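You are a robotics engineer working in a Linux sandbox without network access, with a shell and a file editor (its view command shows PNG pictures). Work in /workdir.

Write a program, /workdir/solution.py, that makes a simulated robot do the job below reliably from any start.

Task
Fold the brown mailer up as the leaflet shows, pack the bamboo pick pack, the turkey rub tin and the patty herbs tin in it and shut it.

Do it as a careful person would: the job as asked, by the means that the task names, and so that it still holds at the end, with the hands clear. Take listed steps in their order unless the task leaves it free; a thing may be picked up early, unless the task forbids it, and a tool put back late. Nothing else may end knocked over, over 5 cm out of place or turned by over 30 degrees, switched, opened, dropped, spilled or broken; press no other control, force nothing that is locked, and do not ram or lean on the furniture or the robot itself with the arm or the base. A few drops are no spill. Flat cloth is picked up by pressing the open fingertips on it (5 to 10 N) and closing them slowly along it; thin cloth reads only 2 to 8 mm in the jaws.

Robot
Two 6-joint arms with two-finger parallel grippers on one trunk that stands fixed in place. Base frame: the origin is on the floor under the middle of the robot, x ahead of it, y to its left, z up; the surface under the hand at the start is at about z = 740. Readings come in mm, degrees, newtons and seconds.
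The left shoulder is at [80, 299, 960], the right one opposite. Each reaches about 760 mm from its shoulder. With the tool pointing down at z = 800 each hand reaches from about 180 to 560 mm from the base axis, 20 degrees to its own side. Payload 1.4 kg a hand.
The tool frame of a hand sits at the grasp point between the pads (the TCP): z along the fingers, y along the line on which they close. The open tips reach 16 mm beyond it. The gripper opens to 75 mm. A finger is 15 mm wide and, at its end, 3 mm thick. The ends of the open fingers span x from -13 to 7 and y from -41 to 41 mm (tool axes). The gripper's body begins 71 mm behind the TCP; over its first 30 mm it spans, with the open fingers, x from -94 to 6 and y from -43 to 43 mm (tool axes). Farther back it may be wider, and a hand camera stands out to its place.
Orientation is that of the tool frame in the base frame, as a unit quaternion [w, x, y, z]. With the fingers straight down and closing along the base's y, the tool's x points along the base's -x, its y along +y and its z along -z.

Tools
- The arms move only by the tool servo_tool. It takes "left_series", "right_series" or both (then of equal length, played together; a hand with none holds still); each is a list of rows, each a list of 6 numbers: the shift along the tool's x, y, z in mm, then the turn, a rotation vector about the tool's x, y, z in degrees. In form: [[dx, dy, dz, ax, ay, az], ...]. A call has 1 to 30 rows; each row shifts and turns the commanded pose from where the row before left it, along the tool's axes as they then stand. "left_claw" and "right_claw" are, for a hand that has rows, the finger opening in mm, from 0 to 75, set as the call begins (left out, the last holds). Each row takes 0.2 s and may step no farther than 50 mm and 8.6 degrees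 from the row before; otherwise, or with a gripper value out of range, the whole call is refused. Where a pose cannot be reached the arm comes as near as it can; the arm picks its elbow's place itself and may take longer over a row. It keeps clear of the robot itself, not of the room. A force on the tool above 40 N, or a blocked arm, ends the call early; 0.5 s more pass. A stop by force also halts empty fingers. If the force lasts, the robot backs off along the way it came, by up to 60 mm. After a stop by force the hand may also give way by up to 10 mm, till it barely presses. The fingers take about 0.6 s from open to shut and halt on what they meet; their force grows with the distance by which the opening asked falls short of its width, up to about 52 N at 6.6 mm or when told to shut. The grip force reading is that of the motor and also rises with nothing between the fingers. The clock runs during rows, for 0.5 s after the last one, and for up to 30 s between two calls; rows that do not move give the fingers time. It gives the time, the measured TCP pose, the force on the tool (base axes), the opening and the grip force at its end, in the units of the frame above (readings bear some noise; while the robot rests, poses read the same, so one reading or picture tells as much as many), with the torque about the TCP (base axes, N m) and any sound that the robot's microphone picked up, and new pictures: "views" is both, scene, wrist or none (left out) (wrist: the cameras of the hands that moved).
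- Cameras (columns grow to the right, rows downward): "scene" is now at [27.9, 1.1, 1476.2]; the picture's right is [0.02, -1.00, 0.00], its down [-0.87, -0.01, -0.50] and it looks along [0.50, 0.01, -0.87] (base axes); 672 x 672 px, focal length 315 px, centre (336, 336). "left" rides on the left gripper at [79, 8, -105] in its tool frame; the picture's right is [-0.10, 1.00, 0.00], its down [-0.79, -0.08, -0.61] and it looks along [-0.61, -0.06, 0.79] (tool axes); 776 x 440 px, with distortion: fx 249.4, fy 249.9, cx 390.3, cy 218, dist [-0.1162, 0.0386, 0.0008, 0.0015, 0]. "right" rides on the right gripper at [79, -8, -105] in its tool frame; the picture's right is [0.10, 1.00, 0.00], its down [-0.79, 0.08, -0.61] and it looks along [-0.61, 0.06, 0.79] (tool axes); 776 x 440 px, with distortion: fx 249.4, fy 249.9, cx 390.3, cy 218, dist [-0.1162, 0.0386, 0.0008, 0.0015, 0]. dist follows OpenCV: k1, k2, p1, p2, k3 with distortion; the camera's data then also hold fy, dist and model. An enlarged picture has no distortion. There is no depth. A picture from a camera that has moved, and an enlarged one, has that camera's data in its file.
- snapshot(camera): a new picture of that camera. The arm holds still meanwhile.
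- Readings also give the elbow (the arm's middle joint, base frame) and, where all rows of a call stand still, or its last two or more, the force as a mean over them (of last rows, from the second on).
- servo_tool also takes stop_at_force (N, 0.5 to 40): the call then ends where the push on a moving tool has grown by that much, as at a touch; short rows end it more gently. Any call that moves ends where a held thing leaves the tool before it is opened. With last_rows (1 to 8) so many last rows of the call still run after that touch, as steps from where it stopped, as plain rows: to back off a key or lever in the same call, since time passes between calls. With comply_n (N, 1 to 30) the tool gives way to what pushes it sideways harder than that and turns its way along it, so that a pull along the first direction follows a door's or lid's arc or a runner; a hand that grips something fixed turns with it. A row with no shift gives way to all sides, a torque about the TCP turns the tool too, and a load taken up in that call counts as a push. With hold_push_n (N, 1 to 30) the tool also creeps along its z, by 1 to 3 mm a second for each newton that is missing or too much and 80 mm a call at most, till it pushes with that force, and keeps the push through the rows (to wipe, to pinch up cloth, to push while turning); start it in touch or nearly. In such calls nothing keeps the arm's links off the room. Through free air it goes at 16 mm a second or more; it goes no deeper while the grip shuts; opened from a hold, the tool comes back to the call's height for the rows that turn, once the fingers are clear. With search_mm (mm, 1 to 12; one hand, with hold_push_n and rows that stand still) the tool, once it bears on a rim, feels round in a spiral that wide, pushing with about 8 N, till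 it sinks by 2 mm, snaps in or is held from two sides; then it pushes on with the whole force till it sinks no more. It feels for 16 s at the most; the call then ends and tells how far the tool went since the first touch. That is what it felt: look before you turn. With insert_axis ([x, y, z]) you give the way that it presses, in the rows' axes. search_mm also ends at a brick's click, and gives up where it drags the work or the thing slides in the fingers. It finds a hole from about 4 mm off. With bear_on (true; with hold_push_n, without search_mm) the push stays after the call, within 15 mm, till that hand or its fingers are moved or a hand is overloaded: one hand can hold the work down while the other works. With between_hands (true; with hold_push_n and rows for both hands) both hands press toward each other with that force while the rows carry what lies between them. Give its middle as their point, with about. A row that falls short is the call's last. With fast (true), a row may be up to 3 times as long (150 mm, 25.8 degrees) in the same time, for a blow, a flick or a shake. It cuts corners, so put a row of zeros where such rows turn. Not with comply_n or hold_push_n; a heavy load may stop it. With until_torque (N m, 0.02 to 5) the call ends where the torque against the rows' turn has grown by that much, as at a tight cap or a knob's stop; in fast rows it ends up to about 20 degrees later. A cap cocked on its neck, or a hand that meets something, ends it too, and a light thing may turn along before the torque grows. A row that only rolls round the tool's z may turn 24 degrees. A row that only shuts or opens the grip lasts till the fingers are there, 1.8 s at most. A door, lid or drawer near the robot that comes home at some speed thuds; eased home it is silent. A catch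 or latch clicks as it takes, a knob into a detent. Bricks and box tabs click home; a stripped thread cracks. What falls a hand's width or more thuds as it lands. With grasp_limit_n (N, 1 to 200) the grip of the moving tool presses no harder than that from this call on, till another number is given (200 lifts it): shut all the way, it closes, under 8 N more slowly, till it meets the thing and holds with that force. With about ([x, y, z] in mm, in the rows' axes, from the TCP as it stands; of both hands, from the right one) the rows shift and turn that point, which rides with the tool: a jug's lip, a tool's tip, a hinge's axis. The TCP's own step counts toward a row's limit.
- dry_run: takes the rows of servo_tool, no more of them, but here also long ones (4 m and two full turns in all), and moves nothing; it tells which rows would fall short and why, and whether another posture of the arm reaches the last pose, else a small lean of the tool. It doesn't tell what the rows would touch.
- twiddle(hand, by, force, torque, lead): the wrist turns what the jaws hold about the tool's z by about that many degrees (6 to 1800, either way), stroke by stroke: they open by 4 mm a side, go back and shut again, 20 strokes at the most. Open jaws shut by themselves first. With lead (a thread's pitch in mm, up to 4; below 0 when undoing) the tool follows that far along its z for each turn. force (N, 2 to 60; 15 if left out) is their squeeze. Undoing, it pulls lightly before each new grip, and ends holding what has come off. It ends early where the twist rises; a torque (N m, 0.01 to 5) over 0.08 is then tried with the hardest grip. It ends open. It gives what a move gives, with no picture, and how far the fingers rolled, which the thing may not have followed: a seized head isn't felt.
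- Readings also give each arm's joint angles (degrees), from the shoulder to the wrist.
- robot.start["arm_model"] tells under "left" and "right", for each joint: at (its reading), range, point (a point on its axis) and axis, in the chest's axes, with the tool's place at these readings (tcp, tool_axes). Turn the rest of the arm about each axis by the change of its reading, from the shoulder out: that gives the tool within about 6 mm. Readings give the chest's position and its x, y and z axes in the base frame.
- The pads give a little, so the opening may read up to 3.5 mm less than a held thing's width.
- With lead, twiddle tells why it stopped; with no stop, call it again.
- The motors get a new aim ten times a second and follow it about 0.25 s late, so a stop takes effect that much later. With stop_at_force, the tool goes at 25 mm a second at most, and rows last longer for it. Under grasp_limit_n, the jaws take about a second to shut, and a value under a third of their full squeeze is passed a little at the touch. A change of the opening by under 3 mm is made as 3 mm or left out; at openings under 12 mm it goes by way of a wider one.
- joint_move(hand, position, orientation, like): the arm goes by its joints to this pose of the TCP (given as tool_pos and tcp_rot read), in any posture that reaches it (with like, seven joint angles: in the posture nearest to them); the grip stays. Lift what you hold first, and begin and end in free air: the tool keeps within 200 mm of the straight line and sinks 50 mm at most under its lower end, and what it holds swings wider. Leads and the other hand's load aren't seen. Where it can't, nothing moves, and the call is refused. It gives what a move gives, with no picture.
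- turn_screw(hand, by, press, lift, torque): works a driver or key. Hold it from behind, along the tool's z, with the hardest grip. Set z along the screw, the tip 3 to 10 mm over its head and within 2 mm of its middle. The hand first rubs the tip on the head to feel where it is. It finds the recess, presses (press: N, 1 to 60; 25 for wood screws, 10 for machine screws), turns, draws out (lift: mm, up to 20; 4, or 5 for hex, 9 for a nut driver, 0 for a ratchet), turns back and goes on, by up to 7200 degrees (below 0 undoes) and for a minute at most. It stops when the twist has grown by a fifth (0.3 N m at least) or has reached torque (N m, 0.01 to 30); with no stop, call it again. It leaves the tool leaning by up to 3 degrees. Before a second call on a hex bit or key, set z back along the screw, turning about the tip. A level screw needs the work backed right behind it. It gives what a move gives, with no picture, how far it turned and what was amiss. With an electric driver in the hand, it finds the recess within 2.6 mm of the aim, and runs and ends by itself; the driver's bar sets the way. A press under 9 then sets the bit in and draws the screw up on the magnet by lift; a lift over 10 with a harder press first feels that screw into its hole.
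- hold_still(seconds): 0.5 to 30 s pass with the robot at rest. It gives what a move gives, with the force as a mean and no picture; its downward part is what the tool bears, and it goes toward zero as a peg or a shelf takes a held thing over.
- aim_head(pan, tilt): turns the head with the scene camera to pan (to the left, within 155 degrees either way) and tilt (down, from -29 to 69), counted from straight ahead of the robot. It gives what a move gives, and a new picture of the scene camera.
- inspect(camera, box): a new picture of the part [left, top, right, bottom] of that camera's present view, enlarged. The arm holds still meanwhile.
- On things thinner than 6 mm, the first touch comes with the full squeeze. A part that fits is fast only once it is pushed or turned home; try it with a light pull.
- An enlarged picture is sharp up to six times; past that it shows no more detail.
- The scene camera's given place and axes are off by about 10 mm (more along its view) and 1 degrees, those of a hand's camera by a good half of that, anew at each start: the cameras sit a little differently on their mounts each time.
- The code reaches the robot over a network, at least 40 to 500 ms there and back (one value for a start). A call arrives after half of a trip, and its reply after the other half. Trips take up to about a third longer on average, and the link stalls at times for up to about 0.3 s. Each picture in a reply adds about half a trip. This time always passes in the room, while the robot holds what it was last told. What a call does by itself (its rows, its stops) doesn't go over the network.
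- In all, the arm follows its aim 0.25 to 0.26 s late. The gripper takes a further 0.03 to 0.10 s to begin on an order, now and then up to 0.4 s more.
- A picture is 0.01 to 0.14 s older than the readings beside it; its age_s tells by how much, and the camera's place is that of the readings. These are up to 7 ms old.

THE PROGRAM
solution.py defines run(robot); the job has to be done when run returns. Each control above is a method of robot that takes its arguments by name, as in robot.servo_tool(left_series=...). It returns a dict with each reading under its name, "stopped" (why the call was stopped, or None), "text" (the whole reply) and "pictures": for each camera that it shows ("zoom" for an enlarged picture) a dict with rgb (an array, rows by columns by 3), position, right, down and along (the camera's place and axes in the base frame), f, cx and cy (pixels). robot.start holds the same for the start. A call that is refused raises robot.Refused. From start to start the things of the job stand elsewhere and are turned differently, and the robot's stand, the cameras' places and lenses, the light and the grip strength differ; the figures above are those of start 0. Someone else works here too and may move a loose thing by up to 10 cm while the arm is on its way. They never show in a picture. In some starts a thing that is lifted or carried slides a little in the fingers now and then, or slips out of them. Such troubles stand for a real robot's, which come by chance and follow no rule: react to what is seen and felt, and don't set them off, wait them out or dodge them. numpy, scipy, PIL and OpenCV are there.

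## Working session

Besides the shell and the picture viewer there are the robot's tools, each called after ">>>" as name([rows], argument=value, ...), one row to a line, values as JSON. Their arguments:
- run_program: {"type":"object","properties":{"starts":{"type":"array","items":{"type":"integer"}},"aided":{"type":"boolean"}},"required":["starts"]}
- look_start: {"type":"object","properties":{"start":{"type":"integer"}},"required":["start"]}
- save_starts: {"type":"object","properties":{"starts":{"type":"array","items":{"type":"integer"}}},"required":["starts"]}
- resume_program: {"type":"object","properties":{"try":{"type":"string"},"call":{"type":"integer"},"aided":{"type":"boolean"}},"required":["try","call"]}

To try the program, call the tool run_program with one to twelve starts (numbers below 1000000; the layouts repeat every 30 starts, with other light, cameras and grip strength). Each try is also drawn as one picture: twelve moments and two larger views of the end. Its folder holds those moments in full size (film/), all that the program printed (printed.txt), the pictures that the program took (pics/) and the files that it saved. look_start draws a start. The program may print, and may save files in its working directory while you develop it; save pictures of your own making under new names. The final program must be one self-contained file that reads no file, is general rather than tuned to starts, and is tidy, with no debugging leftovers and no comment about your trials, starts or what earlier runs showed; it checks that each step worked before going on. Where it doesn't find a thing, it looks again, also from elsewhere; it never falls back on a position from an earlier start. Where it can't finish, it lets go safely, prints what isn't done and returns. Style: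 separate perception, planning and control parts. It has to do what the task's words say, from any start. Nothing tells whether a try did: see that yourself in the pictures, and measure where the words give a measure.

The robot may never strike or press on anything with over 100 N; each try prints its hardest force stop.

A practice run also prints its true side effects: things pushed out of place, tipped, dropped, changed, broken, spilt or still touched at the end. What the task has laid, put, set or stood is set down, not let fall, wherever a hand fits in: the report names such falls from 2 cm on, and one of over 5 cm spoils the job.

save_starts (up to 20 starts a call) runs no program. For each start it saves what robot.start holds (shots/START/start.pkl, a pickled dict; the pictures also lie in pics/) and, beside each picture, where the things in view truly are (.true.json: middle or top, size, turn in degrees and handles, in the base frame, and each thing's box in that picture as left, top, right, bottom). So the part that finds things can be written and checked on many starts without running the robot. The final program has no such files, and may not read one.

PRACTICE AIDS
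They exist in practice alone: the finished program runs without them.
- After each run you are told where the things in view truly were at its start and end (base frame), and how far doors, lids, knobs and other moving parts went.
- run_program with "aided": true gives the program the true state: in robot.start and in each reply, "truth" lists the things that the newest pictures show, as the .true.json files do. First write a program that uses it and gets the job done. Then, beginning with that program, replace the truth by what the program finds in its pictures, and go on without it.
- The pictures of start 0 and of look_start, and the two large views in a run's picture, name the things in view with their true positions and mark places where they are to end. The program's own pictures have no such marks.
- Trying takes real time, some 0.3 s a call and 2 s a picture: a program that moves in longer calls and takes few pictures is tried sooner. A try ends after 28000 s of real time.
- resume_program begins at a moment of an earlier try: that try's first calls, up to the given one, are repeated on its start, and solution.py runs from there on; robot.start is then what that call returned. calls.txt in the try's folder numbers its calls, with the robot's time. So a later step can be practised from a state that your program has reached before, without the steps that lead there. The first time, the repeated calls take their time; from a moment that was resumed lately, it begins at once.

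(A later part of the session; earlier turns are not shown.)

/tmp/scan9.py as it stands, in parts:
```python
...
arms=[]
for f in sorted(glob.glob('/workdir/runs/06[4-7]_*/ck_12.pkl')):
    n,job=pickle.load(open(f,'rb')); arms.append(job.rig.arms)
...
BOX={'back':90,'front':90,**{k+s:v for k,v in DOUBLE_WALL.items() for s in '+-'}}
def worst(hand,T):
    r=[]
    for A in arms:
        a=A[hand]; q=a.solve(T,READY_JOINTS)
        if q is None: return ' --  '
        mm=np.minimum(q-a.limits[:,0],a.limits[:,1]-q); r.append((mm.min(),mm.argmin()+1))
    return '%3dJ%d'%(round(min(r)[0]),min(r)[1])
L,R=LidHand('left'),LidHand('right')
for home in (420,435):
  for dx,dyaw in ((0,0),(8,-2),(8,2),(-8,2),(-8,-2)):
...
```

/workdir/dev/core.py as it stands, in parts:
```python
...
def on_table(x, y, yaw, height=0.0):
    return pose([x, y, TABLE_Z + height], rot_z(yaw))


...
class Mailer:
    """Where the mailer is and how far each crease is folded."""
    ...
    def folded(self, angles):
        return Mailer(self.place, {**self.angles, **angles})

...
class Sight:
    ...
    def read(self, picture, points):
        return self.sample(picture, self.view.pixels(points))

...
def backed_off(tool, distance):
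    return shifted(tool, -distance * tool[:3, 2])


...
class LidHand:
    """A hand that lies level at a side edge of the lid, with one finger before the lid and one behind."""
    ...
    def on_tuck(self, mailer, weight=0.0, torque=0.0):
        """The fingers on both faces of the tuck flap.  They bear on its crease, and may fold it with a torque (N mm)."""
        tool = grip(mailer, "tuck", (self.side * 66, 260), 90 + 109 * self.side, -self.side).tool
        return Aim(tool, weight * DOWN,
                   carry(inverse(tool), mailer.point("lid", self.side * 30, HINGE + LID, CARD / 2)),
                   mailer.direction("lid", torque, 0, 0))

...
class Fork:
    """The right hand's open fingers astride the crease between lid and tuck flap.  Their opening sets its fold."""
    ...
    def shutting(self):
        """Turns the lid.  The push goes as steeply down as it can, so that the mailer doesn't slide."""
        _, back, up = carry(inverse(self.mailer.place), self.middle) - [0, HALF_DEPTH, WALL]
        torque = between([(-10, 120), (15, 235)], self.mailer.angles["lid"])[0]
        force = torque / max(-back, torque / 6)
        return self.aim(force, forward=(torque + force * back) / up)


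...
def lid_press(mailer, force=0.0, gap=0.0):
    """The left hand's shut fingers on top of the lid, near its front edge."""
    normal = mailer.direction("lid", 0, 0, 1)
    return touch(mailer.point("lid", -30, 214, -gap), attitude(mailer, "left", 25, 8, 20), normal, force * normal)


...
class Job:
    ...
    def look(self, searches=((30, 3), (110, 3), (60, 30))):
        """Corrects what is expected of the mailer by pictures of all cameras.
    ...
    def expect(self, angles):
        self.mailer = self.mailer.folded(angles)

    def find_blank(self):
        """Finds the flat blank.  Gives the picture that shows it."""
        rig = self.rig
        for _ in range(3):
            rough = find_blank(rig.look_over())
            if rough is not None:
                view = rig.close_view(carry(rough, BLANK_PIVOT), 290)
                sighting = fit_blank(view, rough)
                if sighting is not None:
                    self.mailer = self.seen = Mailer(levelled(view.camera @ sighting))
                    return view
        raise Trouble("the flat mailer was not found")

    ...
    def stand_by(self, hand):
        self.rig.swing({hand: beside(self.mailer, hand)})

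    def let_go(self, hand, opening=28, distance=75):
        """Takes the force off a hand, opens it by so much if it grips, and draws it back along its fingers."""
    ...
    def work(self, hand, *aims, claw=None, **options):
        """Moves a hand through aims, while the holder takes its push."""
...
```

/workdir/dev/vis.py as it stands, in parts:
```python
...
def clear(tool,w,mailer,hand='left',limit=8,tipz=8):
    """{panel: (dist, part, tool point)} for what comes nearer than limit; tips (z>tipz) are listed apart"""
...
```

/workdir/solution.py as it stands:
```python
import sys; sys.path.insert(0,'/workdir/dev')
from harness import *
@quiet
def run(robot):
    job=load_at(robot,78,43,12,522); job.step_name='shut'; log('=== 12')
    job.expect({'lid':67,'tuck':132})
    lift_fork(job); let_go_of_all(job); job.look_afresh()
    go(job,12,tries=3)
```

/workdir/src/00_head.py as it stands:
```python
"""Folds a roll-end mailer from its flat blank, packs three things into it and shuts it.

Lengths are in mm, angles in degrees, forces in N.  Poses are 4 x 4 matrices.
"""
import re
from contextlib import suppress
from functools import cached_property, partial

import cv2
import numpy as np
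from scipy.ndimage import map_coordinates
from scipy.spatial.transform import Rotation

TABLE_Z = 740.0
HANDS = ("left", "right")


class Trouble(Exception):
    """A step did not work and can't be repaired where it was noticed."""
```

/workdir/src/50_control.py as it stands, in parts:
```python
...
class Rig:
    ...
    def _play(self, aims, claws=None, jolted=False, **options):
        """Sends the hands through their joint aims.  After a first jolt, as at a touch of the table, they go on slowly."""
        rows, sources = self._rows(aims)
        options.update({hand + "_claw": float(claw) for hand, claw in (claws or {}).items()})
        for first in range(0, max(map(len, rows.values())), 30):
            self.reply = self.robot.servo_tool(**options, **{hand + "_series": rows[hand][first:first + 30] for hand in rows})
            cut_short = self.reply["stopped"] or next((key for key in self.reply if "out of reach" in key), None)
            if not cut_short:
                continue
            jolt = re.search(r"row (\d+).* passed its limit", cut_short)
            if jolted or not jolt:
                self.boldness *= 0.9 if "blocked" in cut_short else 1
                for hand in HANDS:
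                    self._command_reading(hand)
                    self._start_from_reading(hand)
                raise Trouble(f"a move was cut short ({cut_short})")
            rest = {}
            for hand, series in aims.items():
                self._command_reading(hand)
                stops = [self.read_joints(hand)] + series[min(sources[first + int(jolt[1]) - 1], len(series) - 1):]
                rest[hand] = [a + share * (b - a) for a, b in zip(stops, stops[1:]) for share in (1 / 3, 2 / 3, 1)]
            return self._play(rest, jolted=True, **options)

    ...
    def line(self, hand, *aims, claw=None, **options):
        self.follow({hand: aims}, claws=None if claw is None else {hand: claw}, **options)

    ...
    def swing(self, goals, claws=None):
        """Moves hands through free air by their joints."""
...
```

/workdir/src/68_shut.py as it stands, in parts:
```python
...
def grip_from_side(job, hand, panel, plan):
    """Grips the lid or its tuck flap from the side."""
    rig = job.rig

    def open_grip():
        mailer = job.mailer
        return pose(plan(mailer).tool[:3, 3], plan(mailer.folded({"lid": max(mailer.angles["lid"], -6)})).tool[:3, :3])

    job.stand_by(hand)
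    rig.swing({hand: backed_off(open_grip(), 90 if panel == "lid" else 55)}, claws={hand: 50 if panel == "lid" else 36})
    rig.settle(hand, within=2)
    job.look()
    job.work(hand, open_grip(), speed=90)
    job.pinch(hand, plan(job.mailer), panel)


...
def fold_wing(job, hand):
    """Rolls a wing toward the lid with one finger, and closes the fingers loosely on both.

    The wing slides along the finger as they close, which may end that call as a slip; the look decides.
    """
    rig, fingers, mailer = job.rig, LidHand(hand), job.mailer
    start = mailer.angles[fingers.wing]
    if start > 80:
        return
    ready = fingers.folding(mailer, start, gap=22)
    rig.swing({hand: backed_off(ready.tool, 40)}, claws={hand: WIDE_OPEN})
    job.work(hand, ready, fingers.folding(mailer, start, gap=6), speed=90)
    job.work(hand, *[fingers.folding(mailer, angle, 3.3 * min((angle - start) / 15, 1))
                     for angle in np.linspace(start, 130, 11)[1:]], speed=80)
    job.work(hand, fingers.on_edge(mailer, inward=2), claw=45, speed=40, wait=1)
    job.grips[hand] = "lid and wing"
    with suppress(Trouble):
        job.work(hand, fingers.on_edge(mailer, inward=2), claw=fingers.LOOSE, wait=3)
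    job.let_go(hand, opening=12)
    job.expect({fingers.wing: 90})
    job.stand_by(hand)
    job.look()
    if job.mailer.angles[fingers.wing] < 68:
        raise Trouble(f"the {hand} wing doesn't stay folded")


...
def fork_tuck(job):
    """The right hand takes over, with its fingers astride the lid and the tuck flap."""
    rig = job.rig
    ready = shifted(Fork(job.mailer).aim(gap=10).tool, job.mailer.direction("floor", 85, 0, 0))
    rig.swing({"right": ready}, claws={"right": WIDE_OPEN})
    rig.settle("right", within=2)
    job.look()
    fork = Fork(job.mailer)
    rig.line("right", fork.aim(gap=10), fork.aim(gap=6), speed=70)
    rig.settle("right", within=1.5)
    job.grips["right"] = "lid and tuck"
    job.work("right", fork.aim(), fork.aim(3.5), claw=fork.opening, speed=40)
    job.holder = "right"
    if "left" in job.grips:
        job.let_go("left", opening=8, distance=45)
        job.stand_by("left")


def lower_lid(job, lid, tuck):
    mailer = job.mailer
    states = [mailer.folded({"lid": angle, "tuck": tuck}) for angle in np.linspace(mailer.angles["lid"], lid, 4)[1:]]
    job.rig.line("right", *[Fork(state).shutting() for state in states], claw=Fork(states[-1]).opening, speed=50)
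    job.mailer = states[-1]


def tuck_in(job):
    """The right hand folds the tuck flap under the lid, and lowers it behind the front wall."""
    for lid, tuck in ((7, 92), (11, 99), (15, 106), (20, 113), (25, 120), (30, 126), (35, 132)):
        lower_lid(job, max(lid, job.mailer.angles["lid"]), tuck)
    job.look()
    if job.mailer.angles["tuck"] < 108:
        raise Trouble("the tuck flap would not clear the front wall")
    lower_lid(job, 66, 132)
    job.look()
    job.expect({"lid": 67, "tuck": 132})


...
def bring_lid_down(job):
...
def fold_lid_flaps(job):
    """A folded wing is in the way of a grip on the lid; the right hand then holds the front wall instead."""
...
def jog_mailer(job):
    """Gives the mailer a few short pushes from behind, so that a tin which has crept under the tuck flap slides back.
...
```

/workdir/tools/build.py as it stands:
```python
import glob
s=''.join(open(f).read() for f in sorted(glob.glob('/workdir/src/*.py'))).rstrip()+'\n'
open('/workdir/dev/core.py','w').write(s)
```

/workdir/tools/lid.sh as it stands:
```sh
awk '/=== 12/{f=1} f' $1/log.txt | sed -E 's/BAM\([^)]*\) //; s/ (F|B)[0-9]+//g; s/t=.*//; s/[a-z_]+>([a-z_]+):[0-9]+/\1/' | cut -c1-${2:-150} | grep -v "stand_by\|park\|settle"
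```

```bash
cd /workdir && sh tools/lid.sh runs/081_start43 170 | sed -E 's/TUR\([^)]*\) PAT\([^)]*\) //; s/ ?w[+-](88|89|90|91)//g' | head -60
```

```text
=== 12
523 lift_fork:2589  r<1,-2,-4|-2,2,-1|74.8> [432,2,-101] T62 L29
524 let_go  l<-0,0,2|0,0,-1|10.0> r<1,-2,-4|-2,2,-1|74.8> 
525 let_go  l<2,-1,-1|0,0,0|10.0> r<1,-2,-4|-2,2,-1|74.8> 
527 let_go  r<0,-1,-1|-3,3,-2|74.8> 
528 let_go  r<0,-1,-1|-3,3,-2|74.8> 
529 let_go  r<-1,-1,1|-3,4,-2|74.8> [432,2,-101] T62 L29
533 LOOK look_afresh:1833 [426.2  -4.3] -101.3  L28 T61 | off 13 a0.90  
538 LOOK look_afresh:1836 [425.8  -4.2] -101.2  L26 T62 w+109 | off 1 a0.87 ERR w++20 
=== 12 shut the lid call 538
539 fork_tuck  r<3,-1,-0|-1,0,-0|74.8> [432,2,-101] T62 L29
543 LOOK fork_tuck [425.7  -4.1] -101.1  L28 T61 w+109 | off 0 a0.87 ERR w++21 
544 fork_tuck  r<1,0,2|-2,-0,-1|74.8> [432,2,-101] T62 L29
546 fork_tuck  r<5,-2,-13|-0,-0,-1|74.8> [432,2,-101] T65 L37
547 lower_lid  r<8,-12,-14|-1,1,-2|61.9> [432,2,-101] T75 L49
548 lower_lid  r<8,-15,-15|-1,1,-3|58.0> [433,1,-101] T78 L51
549 lower_lid  r<8,-17,-17|-1,1,-2|54.1> [435,0,-100] T82 L54
550 lower_lid  r<10,-18,-18|-2,2,-3|50.2> [438,0,-100] T83 L57
551 lower_lid  r<10,-19,-20|-2,2,-3|46.4> [441,-1,-100] T86 L60
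552 lower_lid  r<11,-20,-21|-2,2,-4|42.4> [444,-2,-99] T86 L64
553 lower_lid  r<11,-19,-22|-3,3,-4|38.5> [448,-2,-99] T86 L68
556 LOOK tuck_in [441.8  -8.3] -99.1  L67 T87 w+109 | off 20 a0.88 ERR w++21 
557 lift_fork  r<-1,-2,0|-1,1,-1|75.0> [447,-3,-99] T76 L39
Trying to shut the lid: the tuck flap would not clear the front wall
558 let_go  l<1,-0,-2|-0,-0,1|10.0> r<-2,-2,1|-2,1,-2|75.0> 
559 let_go  l<-2,2,-3|-0,0,1|10.0> r<-2,-2,2|-2,1,-2|75.0> 
561 let_go  r<-2,-2,1|-1,1,-1|75.0> 
562 let_go  r<-2,-2,1|-1,1,-1|75.0> 
563 let_go  r<-1,1,3|-2,1,-2|75.0> [447,-3,-99] T76 L39
567 LOOK look_afresh:1833 [441.5  -9.1] -99.7  L37 T77 w+103 | off 2 a0.89 ERR w++14 
572 LOOK look_afresh:1836 [441.   -9.2] -99.5  L37 T77 w+112 w-87 | off 1 a0.89 ERR w++24 
573 fork_tuck  r<4,-1,1|-2,0,-1|75.0> [447,-3,-99] T76 L39
577 LOOK fork_tuck [440.9  -9. ] -99.4  L37 T77 w+113 w-87 | off 0 a0.87 ERR w++24 
578 fork_tuck  r<-2,-1,1|-1,-0,-1|75.0> [447,-3,-99] T76 L39
581 fork_tuck  r<5,-2,-9|-1,0,-2|69.0> [447,-3,-99] T76 L45
582 lower_lid  r<7,-9,-12|-1,1,-2|62.1> [447,-3,-99] T80 L52
583 lower_lid  r<8,-12,-13|-1,1,-3|58.2> [447,-3,-99] T84 L54
584 lower_lid  r<8,-14,-14|-2,2,-3|54.1> [448,-4,-99] T88 L57
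585 lower_lid  r<9,-15,-16|-2,2,-3|50.2> [451,-4,-99] T90 L60
586 lower_lid  r<10,-15,-17|-3,3,-4|46.4> [455,-5,-98] T92 L62
587 lower_lid  r<9,-16,-18|-2,3,-4|42.4> [459,-5,-98] T93 L64
588 lower_lid  r<9,-16,-21|-2,2,-4|38.5> [463,-6,-98] T91 L67
591 LOOK tuck_in [457.2 -11.8] -98.7  L40 T106 w+112 w-86 | off 18 a0.50 ERR T+15 L-26 w++24 
592 LOOK tuck_in [457.2 -11.9] -98.7  L40 T110 w+112 w-86 | off 18 a0.51 ERR T+19 L-26 w++24 
593 LOOK tuck_in [457.2 -11.9] -98.7  L66 T92 w+107 | off 18 a0.86 ERR w++18 F+5 
594 lift_fork  r<-0,0,2|-2,1,-1|74.5> [463,-6,-99] T76 L39
Trying to shut the lid: the tuck flap would not clear the front wall
595 let_go  l<1,-0,-0|-0,-0,0|10.0> r<-0,0,2|-2,1,-2|74.5> 
596 let_go  l<-1,-0,-2|-0,0,1|10.0> r<-0,0,2|-2,1,-2|74.5> 
598 let_go  r<-0,1,2|-2,1,-2|74.5> 
599 let_go  r<-1,0,2|-2,1,-1|74.5> 
600 let_go  r<0,1,4|-3,2,-2|74.5> [463,-6,-99] T76 L39
604 LOOK look_afresh:1833 [457.1 -12.3] -99.1  L38 T76 w+103 | off 1 a0.88 ERR w++15 
609 LOOK look_afresh:1836 [456.7 -12.4] -99.0  L37 T76 w+112 | off 1 a0.88 ERR w++23 
610 fork_tuck  r<4,-2,1|-1,0,-1|74.5> [463,-6,-99] T76 L39
614 LOOK fork_tuck [456.5 -12.2] -98.9  L37 T77 w+112 | off 0 a0.87 ERR w++24 
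615 fork_tuck  r<-0,-2,1|-1,0,-1|74.5> [463,-6,-99] T76 L39
618 fork_tuck  r<5,-3,-10|-1,0,-3|68.5> [463,-6,-99] T76 L46
619 lower_lid  r<5,-9,-13|-1,1,-2|61.6> [463,-6,-99] T82 L53
620 lower_lid  r<6,-12,-14|-2,2,-3|57.8> [463,-6,-99] T83 L56
```

```bash
cd /workdir && cat > /tmp/scan14.py <<'E'
src=open('/tmp/scan9.py').read().split("for home in")[0].replace("06[4-7]_*","0[67][4-7]_*")
exec(src)
Lh=LidHand('left')
for x,yaw in ((426,-101),(441,-99),(447,-97),(432,-94)):
  o=[]
  for L,T in ((-1,91),(15,55),(29,62),(39,76),(45,76),(55,55)):
    m=Mailer(on_table(x,-5,yaw),{**BOX,'lid':L,'tuck':T,'wing+':89,'wing-':89}); t=Lh.on_tuck(m).tool
    c=clear(t,36,m,'left',limit=6)
    o.append('/'.join(worst('left',a) for a in (t,backed_off(t,55)))+' '+','.join(f'{k[:4]}{v[0]:.0f}{v[1]}' for k,v in c.items())[:22])
  print(x,yaw,*o,sep=' | ')
E
python3 /tmp/scan14.py; sh tools/lid.sh runs/076_start65 150 | sed -E 's/TUR\([^)]*\) PAT\([^)]*\) //; s/ ?w[+-](88|89|90|91)//g' | grep -n "LOOK\|Trying\|lower_lid\|roll_tuck" | tail -42
```

```text
426 | -101 |  10J4/  5J5 wing-2f+ |  12J5/  5J5  |  -3J4/ -8J4 wing4f+ | -41J4/-67J4 wing-1f+ | -50J4/-77J4 wing-1f+ | -42J4/-70J4 
441 | -99 |  12J4/  6J5 wing-2f+ |  13J5/  6J5  |  -2J4/ -6J4 wing4f+ | -36J4/-59J4 wing-1f+ | -45J4/-68J4 wing-1f+ | -38J4/-60J4 
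447 | -97 |  11J4/  8J5 wing-2f+ |  15J5/  8J5  |  -2J4/ -6J4 wing4f+ | -34J4/-53J4 wing-1f+ | -42J4/-63J4 wing-1f+ | -36J4/-54J4 
432 | -94 |   6J4/  3J4 wing-2f+ |  19J5/ 11J5  |  -7J4/-11J4 wing4f+ | -36J4/-52J4 wing-1f+ | -44J4/-62J4 wing-1f+ | -39J4/-54J4 
2:463 LOOK set_box_free [433.1   0.1] -91.8  L-13 | off 0 a0.89  
4:468 LOOK grip_from_side [433.  -0.] -91.6  L-13 | off 1 a0.87  
8:474 LOOK stand_lid_up [433.2   4.1] -93.1  L8 | off 15 a0.86  
15:Trying to shut the lid: a move was cut short (stopped in row 4 (left hand): the held thing left the tool; the commanded pose is now the measured one)
22:492 LOOK look_afresh:1829 [432.4   6.5] -92.7  | off 3 a0.90  
23:497 LOOK look_afresh:1832 [432.2   6.3] -92.5  w-92 | off 1 a0.85  
24:501 LOOK set_box_free [432.5   6.5] -92.7  w-92 | off 1 a0.92  
26:506 LOOK grip_from_side [432.2   6.3] -92.5  | off 1 a0.89  
30:512 LOOK stand_lid_up [430.5   6.1] -93.0  L9 | off 12 a0.81  
32:517 LOOK grip_from_side [430.1   6.1] -92.9  L9 | off 1 a0.80  
35:520 roll_tuck  l<-4,1,0|2,0,-4|2.2> r<-2,4,2|1,-1,1|2.2> [435,-12,-98] T88 L2
39:527 LOOK roll_tuck [437.4  -2. ] -96.4  L4 T86 | off 7 a0.85  
46:Trying to shut the lid: a move was cut short (stopped in row 2 (right hand): the held thing left the tool; the commanded pose is now the measured one)
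53:545 LOOK look_afresh:1829 [443.7  30.8] -95.4  T53 w+42 w-93 | off 35 a0.79 ERR w+-53 
54:550 LOOK look_afresh:1832 [443.6  30.5] -95.2  L6 T48 w+80 | off 1 a0.87 ERR w+-15 
55:553 LOOK hold_front_wall [443.6  30.4] -95.2  L7 T48 w+80 | off 0 a0.88 ERR w+-15 
57:557 LOOK approach [443.4  30.5] -95.1  L6 T48 w+81 | off 0 a0.88 ERR w+-14 L+5 
62:564 LOOK carry_to [421.6   5.7] -90.0  L5 T50 w+81 | off 6 a0.72 ERR w+-14 [ 0.4 -0.1 -3.5  0.   3.4 -0.6] 
64:568 LOOK carry_to [424.7  -0.5] -94.8  T49 w+81 | off 12 a0.84 ERR w+-14 
66:573 LOOK grip_from_side [424.7  -0.6] -95.1  T50 w+81 | off 1 a0.84 ERR w+-14 
69:576 roll_tuck  l<0,-4,-0|0,0,-4|1.9> r<2,-5,-2|0,0,-9|2.2> [426,-13,-99] T92 w+95
73:583 LOOK roll_tuck [428.8  -3.3] -97.4  T90 w+83 | off 4 a0.81 ERR w+-13 
75:587 LOOK fork_tuck [428.6  -3.4] -97.5  T90 w+83 | off 1 a0.86 ERR w+-12 
81:594 lower_lid  r<3,-5,-11|1,0,-4|61.8> [427,-13,-99] T102 L12 w+95
82:595 lower_lid  r<5,-6,-13|0,1,-4|57.0> [425,-14,-99] T111 L19 w+95
83:596 lower_lid  r<4,-6,-10|0,1,-4|54.1> [425,-14,-99] T114 L24 w+95
84:597 lower_lid  r<4,-7,-9|-0,1,-4|51.2> [425,-14,-99] T118 L30 w+95
85:598 lower_lid  r<4,-4,-8|-0,-0,-3|48.6> [422,-13,-98] T127 L30 w+95
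86:599 lower_lid  r<4,-4,-6|-0,1,-4|45.4> [420,-12,-98] T132 L34 w+95
87:602 LOOK tuck_in [421.8  -2.7] -96.6  L32 T129 w+83 | off 8 a0.85 ERR w+-12 
88:603 lower_lid  r<2,3,3|-0,0,-3|44.8> [416,-12,-100] T132 L63 w+95
89:606 LOOK tuck_in [418.3  -2.7] -98.2  L62 T131 w+83 | off 6 a0.88 ERR w+-12 
97:618 LOOK press_lid_home [418.1  -1.9] -86.3  L88 T86 w+83 | off 22 a0.87 ERR w+-12 
```

```bash
cd /workdir && python3 - <<'E'
def sub(f,a,b):
    s=open(f).read(); assert s.count(a)==1,(f,a,s.count(a)); open(f,'w').write(s.replace(a,b))
sub('src/68_shut.py','''    if "left" in job.grips:
        job.let_go("left", opening=8, distance=45)
        job.stand_by("left")
''','''    job.let_go("left", opening=8, distance=45)
    job.stand_by("left")
''')
sub('src/68_shut.py','lower_lid(job, max(lid, job.mailer.angles["lid"]), tuck)','lower_lid(job, lid, tuck)')
sub('src/68_shut.py','''def lower_lid(job, lid, tuck):
''','''def lower_lid(job, lid, tuck):
    """The card slides along the fingers as they close, which may end the call as a slip; a later look decides."""
''')
sub('src/68_shut.py','''    job.rig.line("right", *[Fork(state).shutting() for state in states], claw=Fork(states[-1]).opening, speed=50)
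''','''    with suppress(Slip):
        job.rig.line("right", *[Fork(state).shutting() for state in states], claw=Fork(states[-1]).opening, speed=50)
''')
sub('src/68_shut.py','''    with suppress(Trouble):
        job.work(hand, fingers.on_edge''','''    with suppress(Slip):
        job.work(hand, fingers.on_edge''')
sub('src/68_shut.py','''    lower_lid(job, 66, 132)
    job.look()
    job.expect({"lid": 67, "tuck": 132})
''','''    for _ in range(3):
        lower_lid(job, 66, 132)
        job.look()
        if job.mailer.angles["lid"] > 57:
            break
    job.expect({"lid": 67, "tuck": 132})
''')
sub('src/68_shut.py','''    rig = job.rig
    if job.mailer.angles["lid"] < 25:
        fold_lid_flaps(job)
    if job.mailer.angles["lid"] < 60:
        bring_lid_down(job)
    else:
        jog_mailer(job)
        rig.swing({"left": lid_press(job.mailer.folded({"lid": 70}), gap=30).tool}, claws={"left": 0})
''','''    rig, lid = job.rig, job.mailer.angles["lid"]
    if lid < 25:
        fold_lid_flaps(job)
        bring_lid_down(job)
    elif lid > 60:
        jog_mailer(job)
        rig.swing({"left": lid_press(job.mailer.folded({"lid": 70}), gap=30).tool}, claws={"left": 0})
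    else:
        raise Trouble("the lid has sprung half open, where no hand can take its tuck flap")
''')
sub('src/00_head.py','''where it was noticed."""
''','''where it was noticed."""


class Slip(Trouble):
    """The robot ended a move since what it held has slid in the fingers."""
''')
sub('src/50_control.py','''                raise Trouble(f"a move was cut short ({cut_short})")''','''                raise (Slip if "left the tool" in cut_short else Trouble)(f"a move was cut short ({cut_short})")''')
E
python3 tools/build.py; python3 tools/unused.py; python3 tools/mock.py 13 1 12 2>/dev/null; grep -rh "left the tool" runs/07*/log.txt | grep '!!' | cut -c1-140; sed -n '/^def lower_lid/,$p' src/68_shut.py | head -75
```

```text
never given apart lever 123
never given outline_samples spacing 546
unused local __init__ name
longest line 130 lines 2717
[]
13 564 s 288 calls i[ 455. -416.] i[510. 432.] B[380.   0.]-90 cal14
  !! 362 servo_tool stopped in row 6 (right hand): the held thing left the tool; the commanded pose is now the measured one []
  !! 406 servo_tool stopped in row 3 (left hand): the held thing left the tool; the commanded pose is now the measured one []
  !! 479 servo_tool stopped in row 4 (left hand): the held thing left the tool; the commanded pose is now the measured one []
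  !! 532 servo_tool stopped in row 2 (right hand): the held thing left the tool; the commanded pose is now the measured one []
def lower_lid(job, lid, tuck):
    """The card slides along the fingers as they close, which may end the call as a slip; a later look decides."""
    mailer = job.mailer
    states = [mailer.folded({"lid": angle, "tuck": tuck}) for angle in np.linspace(mailer.angles["lid"], lid, 4)[1:]]
    with suppress(Slip):
        job.rig.line("right", *[Fork(state).shutting() for state in states], claw=Fork(states[-1]).opening, speed=50)
    job.mailer = states[-1]


def tuck_in(job):
    """The right hand folds the tuck flap under the lid, and lowers it behind the front wall."""
    for lid, tuck in ((7, 92), (11, 99), (15, 106), (20, 113), (25, 120), (30, 126), (35, 132)):
        lower_lid(job, lid, tuck)
    job.look()
    if job.mailer.angles["tuck"] < 108:
        raise Trouble("the tuck flap would not clear the front wall")
    for _ in range(3):
        lower_lid(job, 66, 132)
        job.look()
        if job.mailer.angles["lid"] > 57:
            break
    job.expect({"lid": 67, "tuck": 132})


def hand_lid_over(job):
    """The left hand comes on top of the lid, and the right one lets go of it."""
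    rig = job.rig
    rig.swing({"left": lid_press(job.mailer, gap=45).tool}, claws={"left": 0})
    rig.follow({"left": [lid_press(job.mailer, gap=8), lid_press(job.mailer), lid_press(job.mailer, 2)],
                "right": [rig.goal["right"], rig.goal["right"], Fork(job.mailer).aim(1)]}, speed=60)
    job.holder = None
    job.let_go("right", opening=4)
    job.stand_by("right")


def lift_fork(job):
    """Takes the right hand off upward, since the lid and the tuck flap spring up after it."""
    tool = job.rig.tool("right")
    job.rig.line("right", raised(tool, max(TABLE_Z + 175 - carry(tool, TIP)[2], 0)), claw=WIDE_OPEN, speed=60)


def bring_lid_down(job):
    try:
        fork_tuck(job)
        tuck_in(job)
        hand_lid_over(job)
    finally:
        if "right" in job.grips:
            lift_fork(job)


def fold_lid_flaps(job):
    """A folded wing is in the way of a grip on the lid; the right hand then holds the front wall instead."""
    if job.mailer.angles["wing+"] < 30:
        set_box_free(job)
        stand_lid_up(job)
        fold_wing(job, "left")
    else:
        hold_front_wall(job, "right")
        carry_to(job, job.layout.tucking, 90)
    roll_tuck(job)
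    fold_wing(job, "right")


def jog_mailer(job):
    """Gives the mailer a few short pushes from behind, so that a tin which has crept under the tuck flap slides back.

    A mailer that stands near the table's edge is left alone.
    """
    rig, mailer = job.rig, job.mailer
    if mailer.place[0, 3] < job.layout.table.front + 75:
        return
    rig.swing({"left": jog(mailer, 85, 125)}, claws={"left": 0})
    rig.line("left", jog(mailer, 85))
    rig.line("left", *[jog(mailer, y) for y in (48, 75, 36, 63, 24, 51)], speed=200)
```

```bash
cd /workdir && python3 - <<'E'
def sub(f,a,b):
    s=open(f).read(); assert s.count(a)==1,(f,a,s.count(a)); open(f,'w').write(s.replace(a,b))
sub('src/68_shut.py','''            break
    job.expect({"lid": 67, "tuck": 132})
''','''            job.expect({"lid": 67, "tuck": 132})
            return
    raise Trouble("the lid doesn't come down")
''')
E
python3 tools/build.py; python3 tools/mock.py 13 1 12 2>/dev/null; cp dev/core.py solution.py; cp dev/core.py old/solution_v2.py; rm -rf old/src_v2; cp -r src old/src_v2; grep -c "open(\|pickle\|truth" solution.py
```

```text
13 564 s 288 calls i[ 455. -416.] i[510. 432.] B[380.   0.]-90 cal14
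0
```

>>> run_program(starts=[64,66,67,68,70,71])

```text
start 64: the program ran to its end; ended at 738 s after 532 calls; force stops 0; side effects: none; picture: runs/082_start64/film.png
truly, at the start (base frame, mm): brown mailer middle [499.0, -43.0, 741.0], turned 150.0 degrees; bamboo pick pack middle [439.0, -454.0, 749.0], turned -17.0 degrees; brown mailer inside top [497.0, -46.0, 743.0], turned 150.0 degrees; turkey rub tin middle [436.0, 249.0, 750.0], turned -65.0 degrees; patty herbs tin middle [341.0, 241.0, 750.0], turned -113.0 degrees; brown mailer right lid wing middle [315.0, -138.0, 741.0], turned to 0.0 degrees (shut 90.0, open 0.0); brown mailer right back ear middle [352.0, -57.0, 741.0], turned to 0.0 degrees (shut 90.0, open 0.0); brown mailer lid middle [411.0, -193.0, 741.0], turned to -0.0 degrees (shut 90.0, open 0.0); brown mailer right inner wall middle [327.0, 58.0, 741.0], turned to 0.0 degrees (shut 90.0, open 0.0); brown mailer back wall middle [454.0, -119.0, 741.0], turned to -0.0 degrees (shut 90.0, open 0.0); brown mailer right wall top middle [357.0, 41.0, 741.0], turned to 0.0 degrees (shut 90.0, open 0.0); brown mailer tuck flap middle [369.0, -265.0, 741.0], turned to -0.0 degrees (shut 90.0, open 0.0); brown mailer right outer wall middle [387.0, 23.0, 741.0], turned to -0.0 degrees (shut 90.0, open 0.0); brown mailer right front ear middle [439.0, 93.0, 741.0], turned to -0.0 degrees (shut 90.0, open 0.0); brown mailer left lid wing middle [506.0, -249.0, 741.0], turned to 0.0 degrees (shut 90.0, open 0.0); brown mailer left back ear middle [559.0, -178.0, 741.0], turned to 0.0 degrees (shut 90.0, open 0.0)
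truly, at the end (base frame, mm): brown mailer right wall top middle [424.0, -96.0, 805.0], turned to 80.1 degrees (shut 90.0, open 0.0); brown mailer right outer wall middle [424.0, -99.0, 773.0], turned to 89.6 degrees (shut 90.0, open 0.0); brown mailer right inner wall middle [425.0, -92.0, 775.0], turned to 99.1 degrees (shut 90.0, open 0.0); brown mailer right lid wing middle [426.0, -88.0, 779.0], turned to 89.1 degrees (shut 90.0, open 0.0); brown mailer left wall top middle [448.0, 93.0, 805.0], turned to 80.2 degrees (shut 90.0, open 0.0); brown mailer left outer wall middle [448.0, 97.0, 773.0], turned to 89.6 degrees (shut 90.0, open 0.0); brown mailer left inner wall middle [447.0, 90.0, 775.0], turned to 99.1 degrees (shut 90.0, open 0.0); brown mailer left lid wing middle [448.0, 86.0, 779.0], turned to 89.1 degrees (shut 90.0, open 0.0)
truly, parts that move: brown mailer right lid wing turns from 90 (shut) to 0 (open) degrees: 0 at the start, -3 to 161.5 on the way, 89.1 at the end; brown mailer right back ear turns from 90 (shut) to 0 (open) degrees: 0 at the start, -49.4 to 160.3 on the way, 89.5 at the end; brown mailer lid turns from 90 (shut) to 0 (open) degrees: -0 at the start, -33.7 to 91.2 on the way, 91.2 at the end; brown mailer right inner wall turns from 90 (shut) to 0 (open) degrees: 0 at the start, 0 to 109.7 on the way, 99.1 at the end; brown mailer back wall turns from 90 (shut) to 0 (open) degrees: -0 at the start, -0 to 154.1 on the way, 91.2 at the end; brown mailer right wall top turns from 90 (shut) to 0 (open) degrees: 0 at the start, 0 to 96.2 on the way, 80.1 at the end; brown mailer tuck flap turns from 90 (shut) to 0 (open) degrees: -0 at the start, -1.9 to 130.5 on the way, 88.4 at the end; brown mailer right outer wall turns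 from 90 (shut) to 0 (open) degrees: -0 at the start, -0 to 90.4 on the way, 89.6 at the end
The mailer is folded, packed and shut.

start 66: the program ran to its end; ended at 891 s after 565 calls; force stops 0; side effects: none; picture: runs/082_start66/film.png
truly, at the start (base frame, mm): brown mailer middle [406.0, -168.0, 741.0], turned -100.0 degrees; bamboo pick pack middle [498.0, -500.0, 749.0], turned -166.0 degrees; brown mailer inside top [410.0, -168.0, 743.0], turned -100.0 degrees; turkey rub tin middle [397.0, 121.0, 750.0], turned 66.0 degrees; patty herbs tin middle [530.0, 182.0, 750.0], turned 107.0 degrees; brown mailer right front ear middle [299.0, -270.0, 741.0], turned to -0.0 degrees (shut 90.0, open 0.0); brown mailer right outer wall middle [382.0, -296.0, 741.0], turned to -0.0 degrees (shut 90.0, open 0.0); brown mailer right wall top middle [376.0, -330.0, 741.0], turned to 0.0 degrees (shut 90.0, open 0.0); brown mailer front wall middle [320.0, -152.0, 741.0], turned to 0.0 degrees (shut 90.0, open 0.0); brown mailer right inner wall middle [370.0, -364.0, 741.0], turned to 0.0 degrees (shut 90.0, open 0.0); brown mailer right back ear middle [469.0, -301.0, 741.0], turned to 0.0 degrees (shut 90.0, open 0.0); brown mailer back wall middle [493.0, -184.0, 741.0], turned to -0.0 degrees (shut 90.0, open 0.0); brown mailer left front ear middle [342.0, -34.0, 741.0], turned to -0.0 degrees (shut 90.0, open 0.0); brown mailer left outer wall middle [429.0, -40.0, 741.0], turned to -0.0 degrees (shut 90.0, open 0.0); brown mailer right lid wing middle [558.0, -308.0, 741.0], turned to 0.0 degrees (shut 90.0, open 0.0); brown mailer lid middle [577.0, -199.0, 741.0], turned to -0.0 degrees (shut 90.0, open 0.0)
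truly, at the end (base frame, mm): brown mailer right wall top middle [422.0, -96.0, 805.0], turned to 80.7 degrees (shut 90.0, open 0.0); brown mailer left wall top middle [440.0, 93.0, 805.0], turned to 80.6 degrees (shut 90.0, open 0.0); brown mailer right outer wall middle [422.0, -100.0, 773.0], turned to 89.6 degrees (shut 90.0, open 0.0); brown mailer right inner wall middle [423.0, -93.0, 775.0], turned to 98.5 degrees (shut 90.0, open 0.0); brown mailer left outer wall middle [440.0, 96.0, 773.0], turned to 89.6 degrees (shut 90.0, open 0.0); brown mailer right lid wing middle [424.0, -86.0, 779.0], turned to 94.7 degrees (shut 90.0, open 0.0); brown mailer left inner wall middle [440.0, 89.0, 775.0], turned to 98.6 degrees (shut 90.0, open 0.0); brown mailer left lid wing middle [440.0, 85.0, 779.0], turned to 89.1 degrees (shut 90.0, open 0.0); brown mailer front wall middle [375.0, 4.0, 773.0], turned to 89.2 degrees (shut 90.0, open 0.0); brown mailer tuck flap middle [378.0, 3.0, 772.0], turned to 88.4 degrees (shut 90.0, open 0.0)
truly, parts that move: brown mailer right front ear turns from 90 (shut) to 0 (open) degrees: -0 at the start, -0 to 164.2 on the way, 89.5 at the end; brown mailer right outer wall turns from 90 (shut) to 0 (open) degrees: -0 at the start, -0 to 90.4 on the way, 89.6 at the end; brown mailer right wall top turns from 90 (shut) to 0 (open) degrees: 0 at the start, 0 to 97.6 on the way, 80.7 at the end; brown mailer front wall turns from 90 (shut) to 0 (open) degrees: 0 at the start, 0 to 90.7 on the way, 89.2 at the end; brown mailer right inner wall turns from 90 (shut) to 0 (open) degrees: 0 at the start, 0 to 103.2 on the way, 98.5 at the end; brown mailer right back ear turns from 90 (shut) to 0 (open) degrees: 0 at the start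, -52.9 to 160.3 on the way, 89.5 at the end; brown mailer back wall turns from 90 (shut) to 0 (open) degrees: -0 at the start, -0 to 155.2 on the way, 91.2 at the end; brown mailer left front ear turns from 90 (shut) to 0 (open) degrees: -0 at the start, -0 to 170.3 on the way, 89.5 at the end
Trying to shut the lid: a move was cut short (stopped in row 1 (right hand): the held thing left the tool; the commanded pose is now the measured one)
The mailer is folded, packed and shut.

start 67: the program ran to its end; ended at 732 s after 525 calls; force stops 2, the hardest at 40 N; side effects: none; picture: runs/082_start67/film.png
truly, at the start (base frame, mm): brown mailer middle [335.0, -148.0, 741.0], turned -92.0 degrees; bamboo pick pack middle [462.0, -415.0, 749.0], turned 144.0 degrees; brown mailer inside top [339.0, -148.0, 743.0], turned -92.0 degrees; turkey rub tin middle [324.0, 147.0, 750.0], turned 25.0 degrees; patty herbs tin middle [423.0, 174.0, 750.0], turned -139.0 degrees; brown mailer right outer wall middle [331.0, -278.0, 741.0], turned to -0.0 degrees (shut 90.0, open 0.0); brown mailer right wall top middle [330.0, -313.0, 741.0], turned to 0.0 degrees (shut 90.0, open 0.0); brown mailer right front ear middle [245.0, -265.0, 741.0], turned to -0.0 degrees (shut 90.0, open 0.0); brown mailer left inner wall middle [342.0, 51.0, 741.0], turned to 0.0 degrees (shut 90.0, open 0.0); brown mailer left front ear middle [253.0, -25.0, 741.0], turned to -0.0 degrees (shut 90.0, open 0.0); brown mailer left wall top middle [341.0, 17.0, 741.0], turned to 0.0 degrees (shut 90.0, open 0.0); brown mailer right back ear middle [418.0, -271.0, 741.0], turned to 0.0 degrees (shut 90.0, open 0.0); brown mailer left outer wall middle [340.0, -18.0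, 741.0], turned to -0.0 degrees (shut 90.0, open 0.0); brown mailer right inner wall middle [329.0, -347.0, 741.0], turned to 0.0 degrees (shut 90.0, open 0.0); brown mailer front wall middle [248.0, -145.0, 741.0], turned to 0.0 degrees (shut 90.0, open 0.0); brown mailer back wall middle [424.0, -151.0, 741.0], turned to -0.0 degrees (shut 90.0, open 0.0)
truly, at the end (base frame, mm): brown mailer right wall top middle [429.0, -97.0, 805.0], turned to 81.0 degrees (shut 90.0, open 0.0); brown mailer right outer wall middle [428.0, -101.0, 773.0], turned to 89.6 degrees (shut 90.0, open 0.0); brown mailer left wall top middle [452.0, 92.0, 805.0], turned to 80.7 degrees (shut 90.0, open 0.0); brown mailer right inner wall middle [429.0, -94.0, 775.0], turned to 98.2 degrees (shut 90.0, open 0.0); brown mailer right lid wing middle [431.0, -89.0, 779.0], turned to 89.7 degrees (shut 90.0, open 0.0); brown mailer left outer wall middle [452.0, 95.0, 773.0], turned to 89.6 degrees (shut 90.0, open 0.0); brown mailer left inner wall middle [451.0, 88.0, 775.0], turned to 98.6 degrees (shut 90.0, open 0.0); brown mailer left lid wing middle [451.0, 84.0, 779.0], turned to 89.1 degrees (shut 90.0, open 0.0)
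truly, parts that move: brown mailer right outer wall turns from 90 (shut) to 0 (open) degrees: -0 at the start, -0 to 90.4 on the way, 89.6 at the end; brown mailer right wall top turns from 90 (shut) to 0 (open) degrees: 0 at the start, 0 to 96.8 on the way, 81 at the end; brown mailer right front ear turns from 90 (shut) to 0 (open) degrees: -0 at the start, -0 to 160.4 on the way, 89.5 at the end; brown mailer left inner wall turns from 90 (shut) to 0 (open) degrees: 0 at the start, 0 to 110.6 on the way, 98.6 at the end; brown mailer left front ear turns from 90 (shut) to 0 (open) degrees: -0 at the start, -0 to 162.3 on the way, 89.5 at the end; brown mailer left wall top turns from 90 (shut) to 0 (open) degrees: 0 at the start, -0.1 to 98 on the way, 80.7 at the end; brown mailer right back ear turns from 90 (shut) to 0 (open) degrees: 0 at the start, -45.7 to 161.9 on the way, 89.5 at the end; brown mailer left outer wall turns from 90 (shut) to 0 (open) degrees: -0 at the start, -0 to 90.4 on the way, 89.6 at the end
The mailer is folded, packed and shut.

start 68: the program ran to its end; ended at 763 s after 529 calls; force stops 0; side effects: none; picture: runs/082_start68/film.png
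truly, at the start (base frame, mm): brown mailer middle [329.0, 107.0, 741.0], turned -101.0 degrees; bamboo pick pack middle [495.0, -155.0, 749.0], turned -100.0 degrees; brown mailer inside top [333.0, 106.0, 743.0], turned -101.0 degrees; turkey rub tin middle [416.0, 393.0, 750.0], turned 94.0 degrees; patty herbs tin middle [311.0, 419.0, 750.0], turned -155.0 degrees; brown mailer right outer wall middle [304.0, -21.0, 741.0], turned to -0.0 degrees (shut 90.0, open 0.0); brown mailer right front ear middle [221.0, 5.0, 741.0], turned to -0.0 degrees (shut 90.0, open 0.0); brown mailer right wall top middle [298.0, -55.0, 741.0], turned to 0.0 degrees (shut 90.0, open 0.0); brown mailer left wall top middle [360.0, 269.0, 741.0], turned to 0.0 degrees (shut 90.0, open 0.0); brown mailer left front ear middle [267.0, 241.0, 741.0], turned to -0.0 degrees (shut 90.0, open 0.0); brown mailer left inner wall middle [367.0, 302.0, 741.0], turned to 0.0 degrees (shut 90.0, open 0.0); brown mailer left outer wall middle [354.0, 234.0, 741.0], turned to -0.0 degrees (shut 90.0, open 0.0); brown mailer right inner wall middle [291.0, -89.0, 741.0], turned to 0.0 degrees (shut 90.0, open 0.0); brown mailer right back ear middle [391.0, -28.0, 741.0], turned to 0.0 degrees (shut 90.0, open 0.0); brown mailer front wall middle [243.0, 123.0, 741.0], turned to 0.0 degrees (shut 90.0, open 0.0); brown mailer left back ear middle [437.0, 208.0, 741.0], turned to 0.0 degrees (shut 90.0, open 0.0)
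truly, at the end (base frame, mm): brown mailer right wall top middle [411.0, -92.0, 805.0], turned to 80.9 degrees (shut 90.0, open 0.0); brown mailer left wall top middle [428.0, 98.0, 805.0], turned to 81.2 degrees (shut 90.0, open 0.0); brown mailer right outer wall middle [410.0, -95.0, 773.0], turned to 89.6 degrees (shut 90.0, open 0.0); brown mailer right inner wall middle [411.0, -88.0, 775.0], turned to 98.3 degrees (shut 90.0, open 0.0); brown mailer left outer wall middle [428.0, 101.0, 773.0], turned to 89.6 degrees (shut 90.0, open 0.0); brown mailer right lid wing middle [412.0, -82.0, 779.0], turned to 93.4 degrees (shut 90.0, open 0.0); brown mailer left inner wall middle [428.0, 94.0, 775.0], turned to 98.0 degrees (shut 90.0, open 0.0); brown mailer left lid wing middle [428.0, 90.0, 779.0], turned to 89.1 degrees (shut 90.0, open 0.0); brown mailer front wall middle [363.0, 8.0, 773.0], turned to 89.2 degrees (shut 90.0, open 0.0); brown mailer tuck flap middle [366.0, 8.0, 772.0], turned to 88.4 degrees (shut 90.0, open 0.0)
truly, parts that move: brown mailer right outer wall turns from 90 (shut) to 0 (open) degrees: -0 at the start, -0 to 90.4 on the way, 89.6 at the end; brown mailer right front ear turns from 90 (shut) to 0 (open) degrees: -0 at the start, -0 to 160.1 on the way, 89.5 at the end; brown mailer right wall top turns from 90 (shut) to 0 (open) degrees: 0 at the start, -0.1 to 97.5 on the way, 80.9 at the end; brown mailer left wall top turns from 90 (shut) to 0 (open) degrees: 0 at the start, 0 to 98.1 on the way, 81.2 at the end; brown mailer left front ear turns from 90 (shut) to 0 (open) degrees: -0 at the start, -0 to 165.2 on the way, 89.5 at the end; brown mailer left inner wall turns from 90 (shut) to 0 (open) degrees: 0 at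 the start, 0 to 108.3 on the way, 98 at the end; brown mailer left outer wall turns from 90 (shut) to 0 (open) degrees: -0 at the start, -0 to 90.4 on the way, 89.6 at the end; brown mailer right inner wall turns from 90 (shut) to 0 (open) degrees: 0 at the start, 0 to 110.6 on the way, 98.3 at the end
Trying to shut the lid: a move was cut short (stopped in row 1 (right hand): the held thing left the tool; the commanded pose is now the measured one)
The mailer is folded, packed and shut.

start 70: the program ran to its end; ended at 773 s after 528 calls; force stops 0; side effects: none; picture: runs/082_start70/film.png
truly, at the start (base frame, mm): brown mailer middle [369.0, 30.0, 741.0], turned -144.0 degrees; bamboo pick pack middle [417.0, -372.0, 749.0], turned 156.0 degrees; brown mailer inside top [372.0, 27.0, 743.0], turned -144.0 degrees; turkey rub tin middle [456.0, 281.0, 750.0], turned -32.0 degrees; patty herbs tin middle [331.0, 307.0, 750.0], turned 52.0 degrees; brown mailer left front ear middle [415.0, 171.0, 741.0], turned to -0.0 degrees (shut 90.0, open 0.0); brown mailer front wall middle [318.0, 101.0, 741.0], turned to 0.0 degrees (shut 90.0, open 0.0); brown mailer right wall top middle [236.0, -67.0, 741.0], turned to -0.0 degrees (shut 90.0, open 0.0); brown mailer left outer wall middle [474.0, 107.0, 741.0], turned to -0.0 degrees (shut 90.0, open 0.0); brown mailer right outer wall middle [264.0, -46.0, 741.0], turned to -0.0 degrees (shut 90.0, open 0.0); brown mailer right inner wall middle [208.0, -87.0, 741.0], turned to -0.0 degrees (shut 90.0, open 0.0); brown mailer right back ear middle [323.0, -110.0, 741.0], turned to 0.0 degrees (shut 90.0, open 0.0); brown mailer left wall top middle [503.0, 127.0, 741.0], turned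 to 0.0 degrees (shut 90.0, open 0.0); brown mailer right front ear middle [221.0, 30.0, 741.0], turned to -0.0 degrees (shut 90.0, open 0.0); brown mailer left inner wall middle [530.0, 147.0, 741.0], turned to 0.0 degrees (shut 90.0, open 0.0); brown mailer right lid wing middle [383.0, -176.0, 741.0], turned to 0.0 degrees (shut 90.0, open 0.0)
truly, at the end (base frame, mm): brown mailer left wall top middle [459.0, 94.0, 805.0], turned to 80.7 degrees (shut 90.0, open 0.0); brown mailer right wall top middle [440.0, -96.0, 805.0], turned to 80.6 degrees (shut 90.0, open 0.0); brown mailer left outer wall middle [459.0, 97.0, 773.0], turned to 89.6 degrees (shut 90.0, open 0.0); brown mailer right outer wall middle [440.0, -99.0, 773.0], turned to 89.6 degrees (shut 90.0, open 0.0); brown mailer left inner wall middle [458.0, 90.0, 775.0], turned to 98.6 degrees (shut 90.0, open 0.0); brown mailer left lid wing middle [459.0, 86.0, 779.0], turned to 89.1 degrees (shut 90.0, open 0.0); brown mailer right inner wall middle [441.0, -92.0, 775.0], turned to 98.6 degrees (shut 90.0, open 0.0); brown mailer right lid wing middle [442.0, -88.0, 779.0], turned to 89.7 degrees (shut 90.0, open 0.0); brown mailer front wall middle [393.0, 4.0, 773.0], turned to 89.2 degrees (shut 90.0, open 0.0)
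truly, parts that move: brown mailer left front ear turns from 90 (shut) to 0 (open) degrees: -0 at the start, -0 to 166.2 on the way, 89.5 at the end; brown mailer front wall turns from 90 (shut) to 0 (open) degrees: 0 at the start, 0 to 90.6 on the way, 89.2 at the end; brown mailer right wall top turns from 90 (shut) to 0 (open) degrees: -0 at the start, -0 to 97.7 on the way, 80.6 at the end; brown mailer left outer wall turns from 90 (shut) to 0 (open) degrees: -0 at the start, -0 to 90.4 on the way, 89.6 at the end; brown mailer right outer wall turns from 90 (shut) to 0 (open) degrees: -0 at the start, -0 to 90.4 on the way, 89.6 at the end; brown mailer right inner wall turns from 90 (shut) to 0 (open) degrees: -0 at the start, -0 to 106.4 on the way, 98.6 at the end; brown mailer right back ear turns from 90 (shut) to 0 (open) degrees: 0 at the start, -40.6 to 163.1 on the way, 89.5 at the end; brown mailer left wall top turns from 90 (shut) to 0 (open) degrees: 0 at the start, 0 to 98.3 on the way, 80.7 at the end
The mailer is folded, packed and shut.

start 71: the program ran to its end; ended at 767 s after 523 calls; force stops 0; side effects: none; picture: runs/082_start71/film.png
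truly, at the start (base frame, mm): brown mailer middle [452.0, 11.0, 741.0], turned -74.0 degrees; bamboo pick pack middle [562.0, -300.0, 749.0], turned 132.0 degrees; brown mailer inside top [456.0, 12.0, 743.0], turned -74.0 degrees; turkey rub tin middle [592.0, 252.0, 750.0], turned -80.0 degrees; patty herbs tin middle [520.0, 358.0, 750.0], turned 161.0 degrees; brown mailer front wall middle [368.0, -14.0, 741.0], turned to 0.0 degrees (shut 90.0, open 0.0); brown mailer right front ear middle [402.0, -129.0, 741.0], turned to -0.0 degrees (shut 90.0, open 0.0); brown mailer left front ear middle [335.0, 102.0, 741.0], turned to -0.0 degrees (shut 90.0, open 0.0); brown mailer right outer wall middle [488.0, -114.0, 741.0], turned to -0.0 degrees (shut 90.0, open 0.0); brown mailer right wall top middle [498.0, -147.0, 741.0], turned to 0.0 degrees (shut 90.0, open 0.0); brown mailer left outer wall middle [415.0, 136.0, 741.0], turned to -0.0 degrees (shut 90.0, open 0.0); brown mailer right inner wall middle [508.0, -180.0, 741.0], turned to 0.0 degrees (shut 90.0, open 0.0); brown mailer left wall top middle [406.0, 169.0, 741.0], turned to 0.0 degrees (shut 90.0, open 0.0); brown mailer back wall middle [537.0, 36.0, 741.0], turned to -0.0 degrees (shut 90.0, open 0.0); brown mailer right back ear middle [569.0, -80.0, 741.0], turned to 0.0 degrees (shut 90.0, open 0.0); brown mailer left inner wall middle [396.0, 202.0, 741.0], turned to 0.0 degrees (shut 90.0, open 0.0)
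truly, at the end (base frame, mm): brown mailer right wall top middle [434.0, -100.0, 805.0], turned to 80.7 degrees (shut 90.0, open 0.0); brown mailer left wall top middle [452.0, 89.0, 805.0], turned to 80.6 degrees (shut 90.0, open 0.0); brown mailer right outer wall middle [434.0, -103.0, 773.0], turned to 89.6 degrees (shut 90.0, open 0.0); brown mailer right inner wall middle [435.0, -96.0, 775.0], turned to 98.5 degrees (shut 90.0, open 0.0); brown mailer right lid wing middle [436.0, -92.0, 779.0], turned to 89.1 degrees (shut 90.0, open 0.0); brown mailer left outer wall middle [453.0, 93.0, 773.0], turned to 89.6 degrees (shut 90.0, open 0.0); brown mailer left inner wall middle [452.0, 86.0, 775.0], turned to 98.6 degrees (shut 90.0, open 0.0); brown mailer left lid wing middle [452.0, 82.0, 779.0], turned to 89.2 degrees (shut 90.0, open 0.0)
truly, parts that move: brown mailer front wall turns from 90 (shut) to 0 (open) degrees: 0 at the start, 0 to 90.3 on the way, 89.2 at the end; brown mailer right front ear turns from 90 (shut) to 0 (open) degrees: -0 at the start, -0 to 159.5 on the way, 89.5 at the end; brown mailer left front ear turns from 90 (shut) to 0 (open) degrees: -0 at the start, -0 to 168.4 on the way, 89.5 at the end; brown mailer right outer wall turns from 90 (shut) to 0 (open) degrees: -0 at the start, -0 to 90.4 on the way, 89.6 at the end; brown mailer right wall top turns from 90 (shut) to 0 (open) degrees: 0 at the start, 0 to 93.8 on the way, 80.7 at the end; brown mailer left outer wall turns from 90 (shut) to 0 (open) degrees: -0 at the start, -0 to 90.4 on the way, 89.6 at the end; brown mailer right inner wall turns from 90 (shut) to 0 (open) degrees: 0 at the start, 0 to 108 on the way, 98.5 at the end; brown mailer left wall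 top turns from 90 (shut) to 0 (open) degrees: 0 at the start, 0 to 98.1 on the way, 80.6 at the end
The mailer is folded, packed and shut.
```

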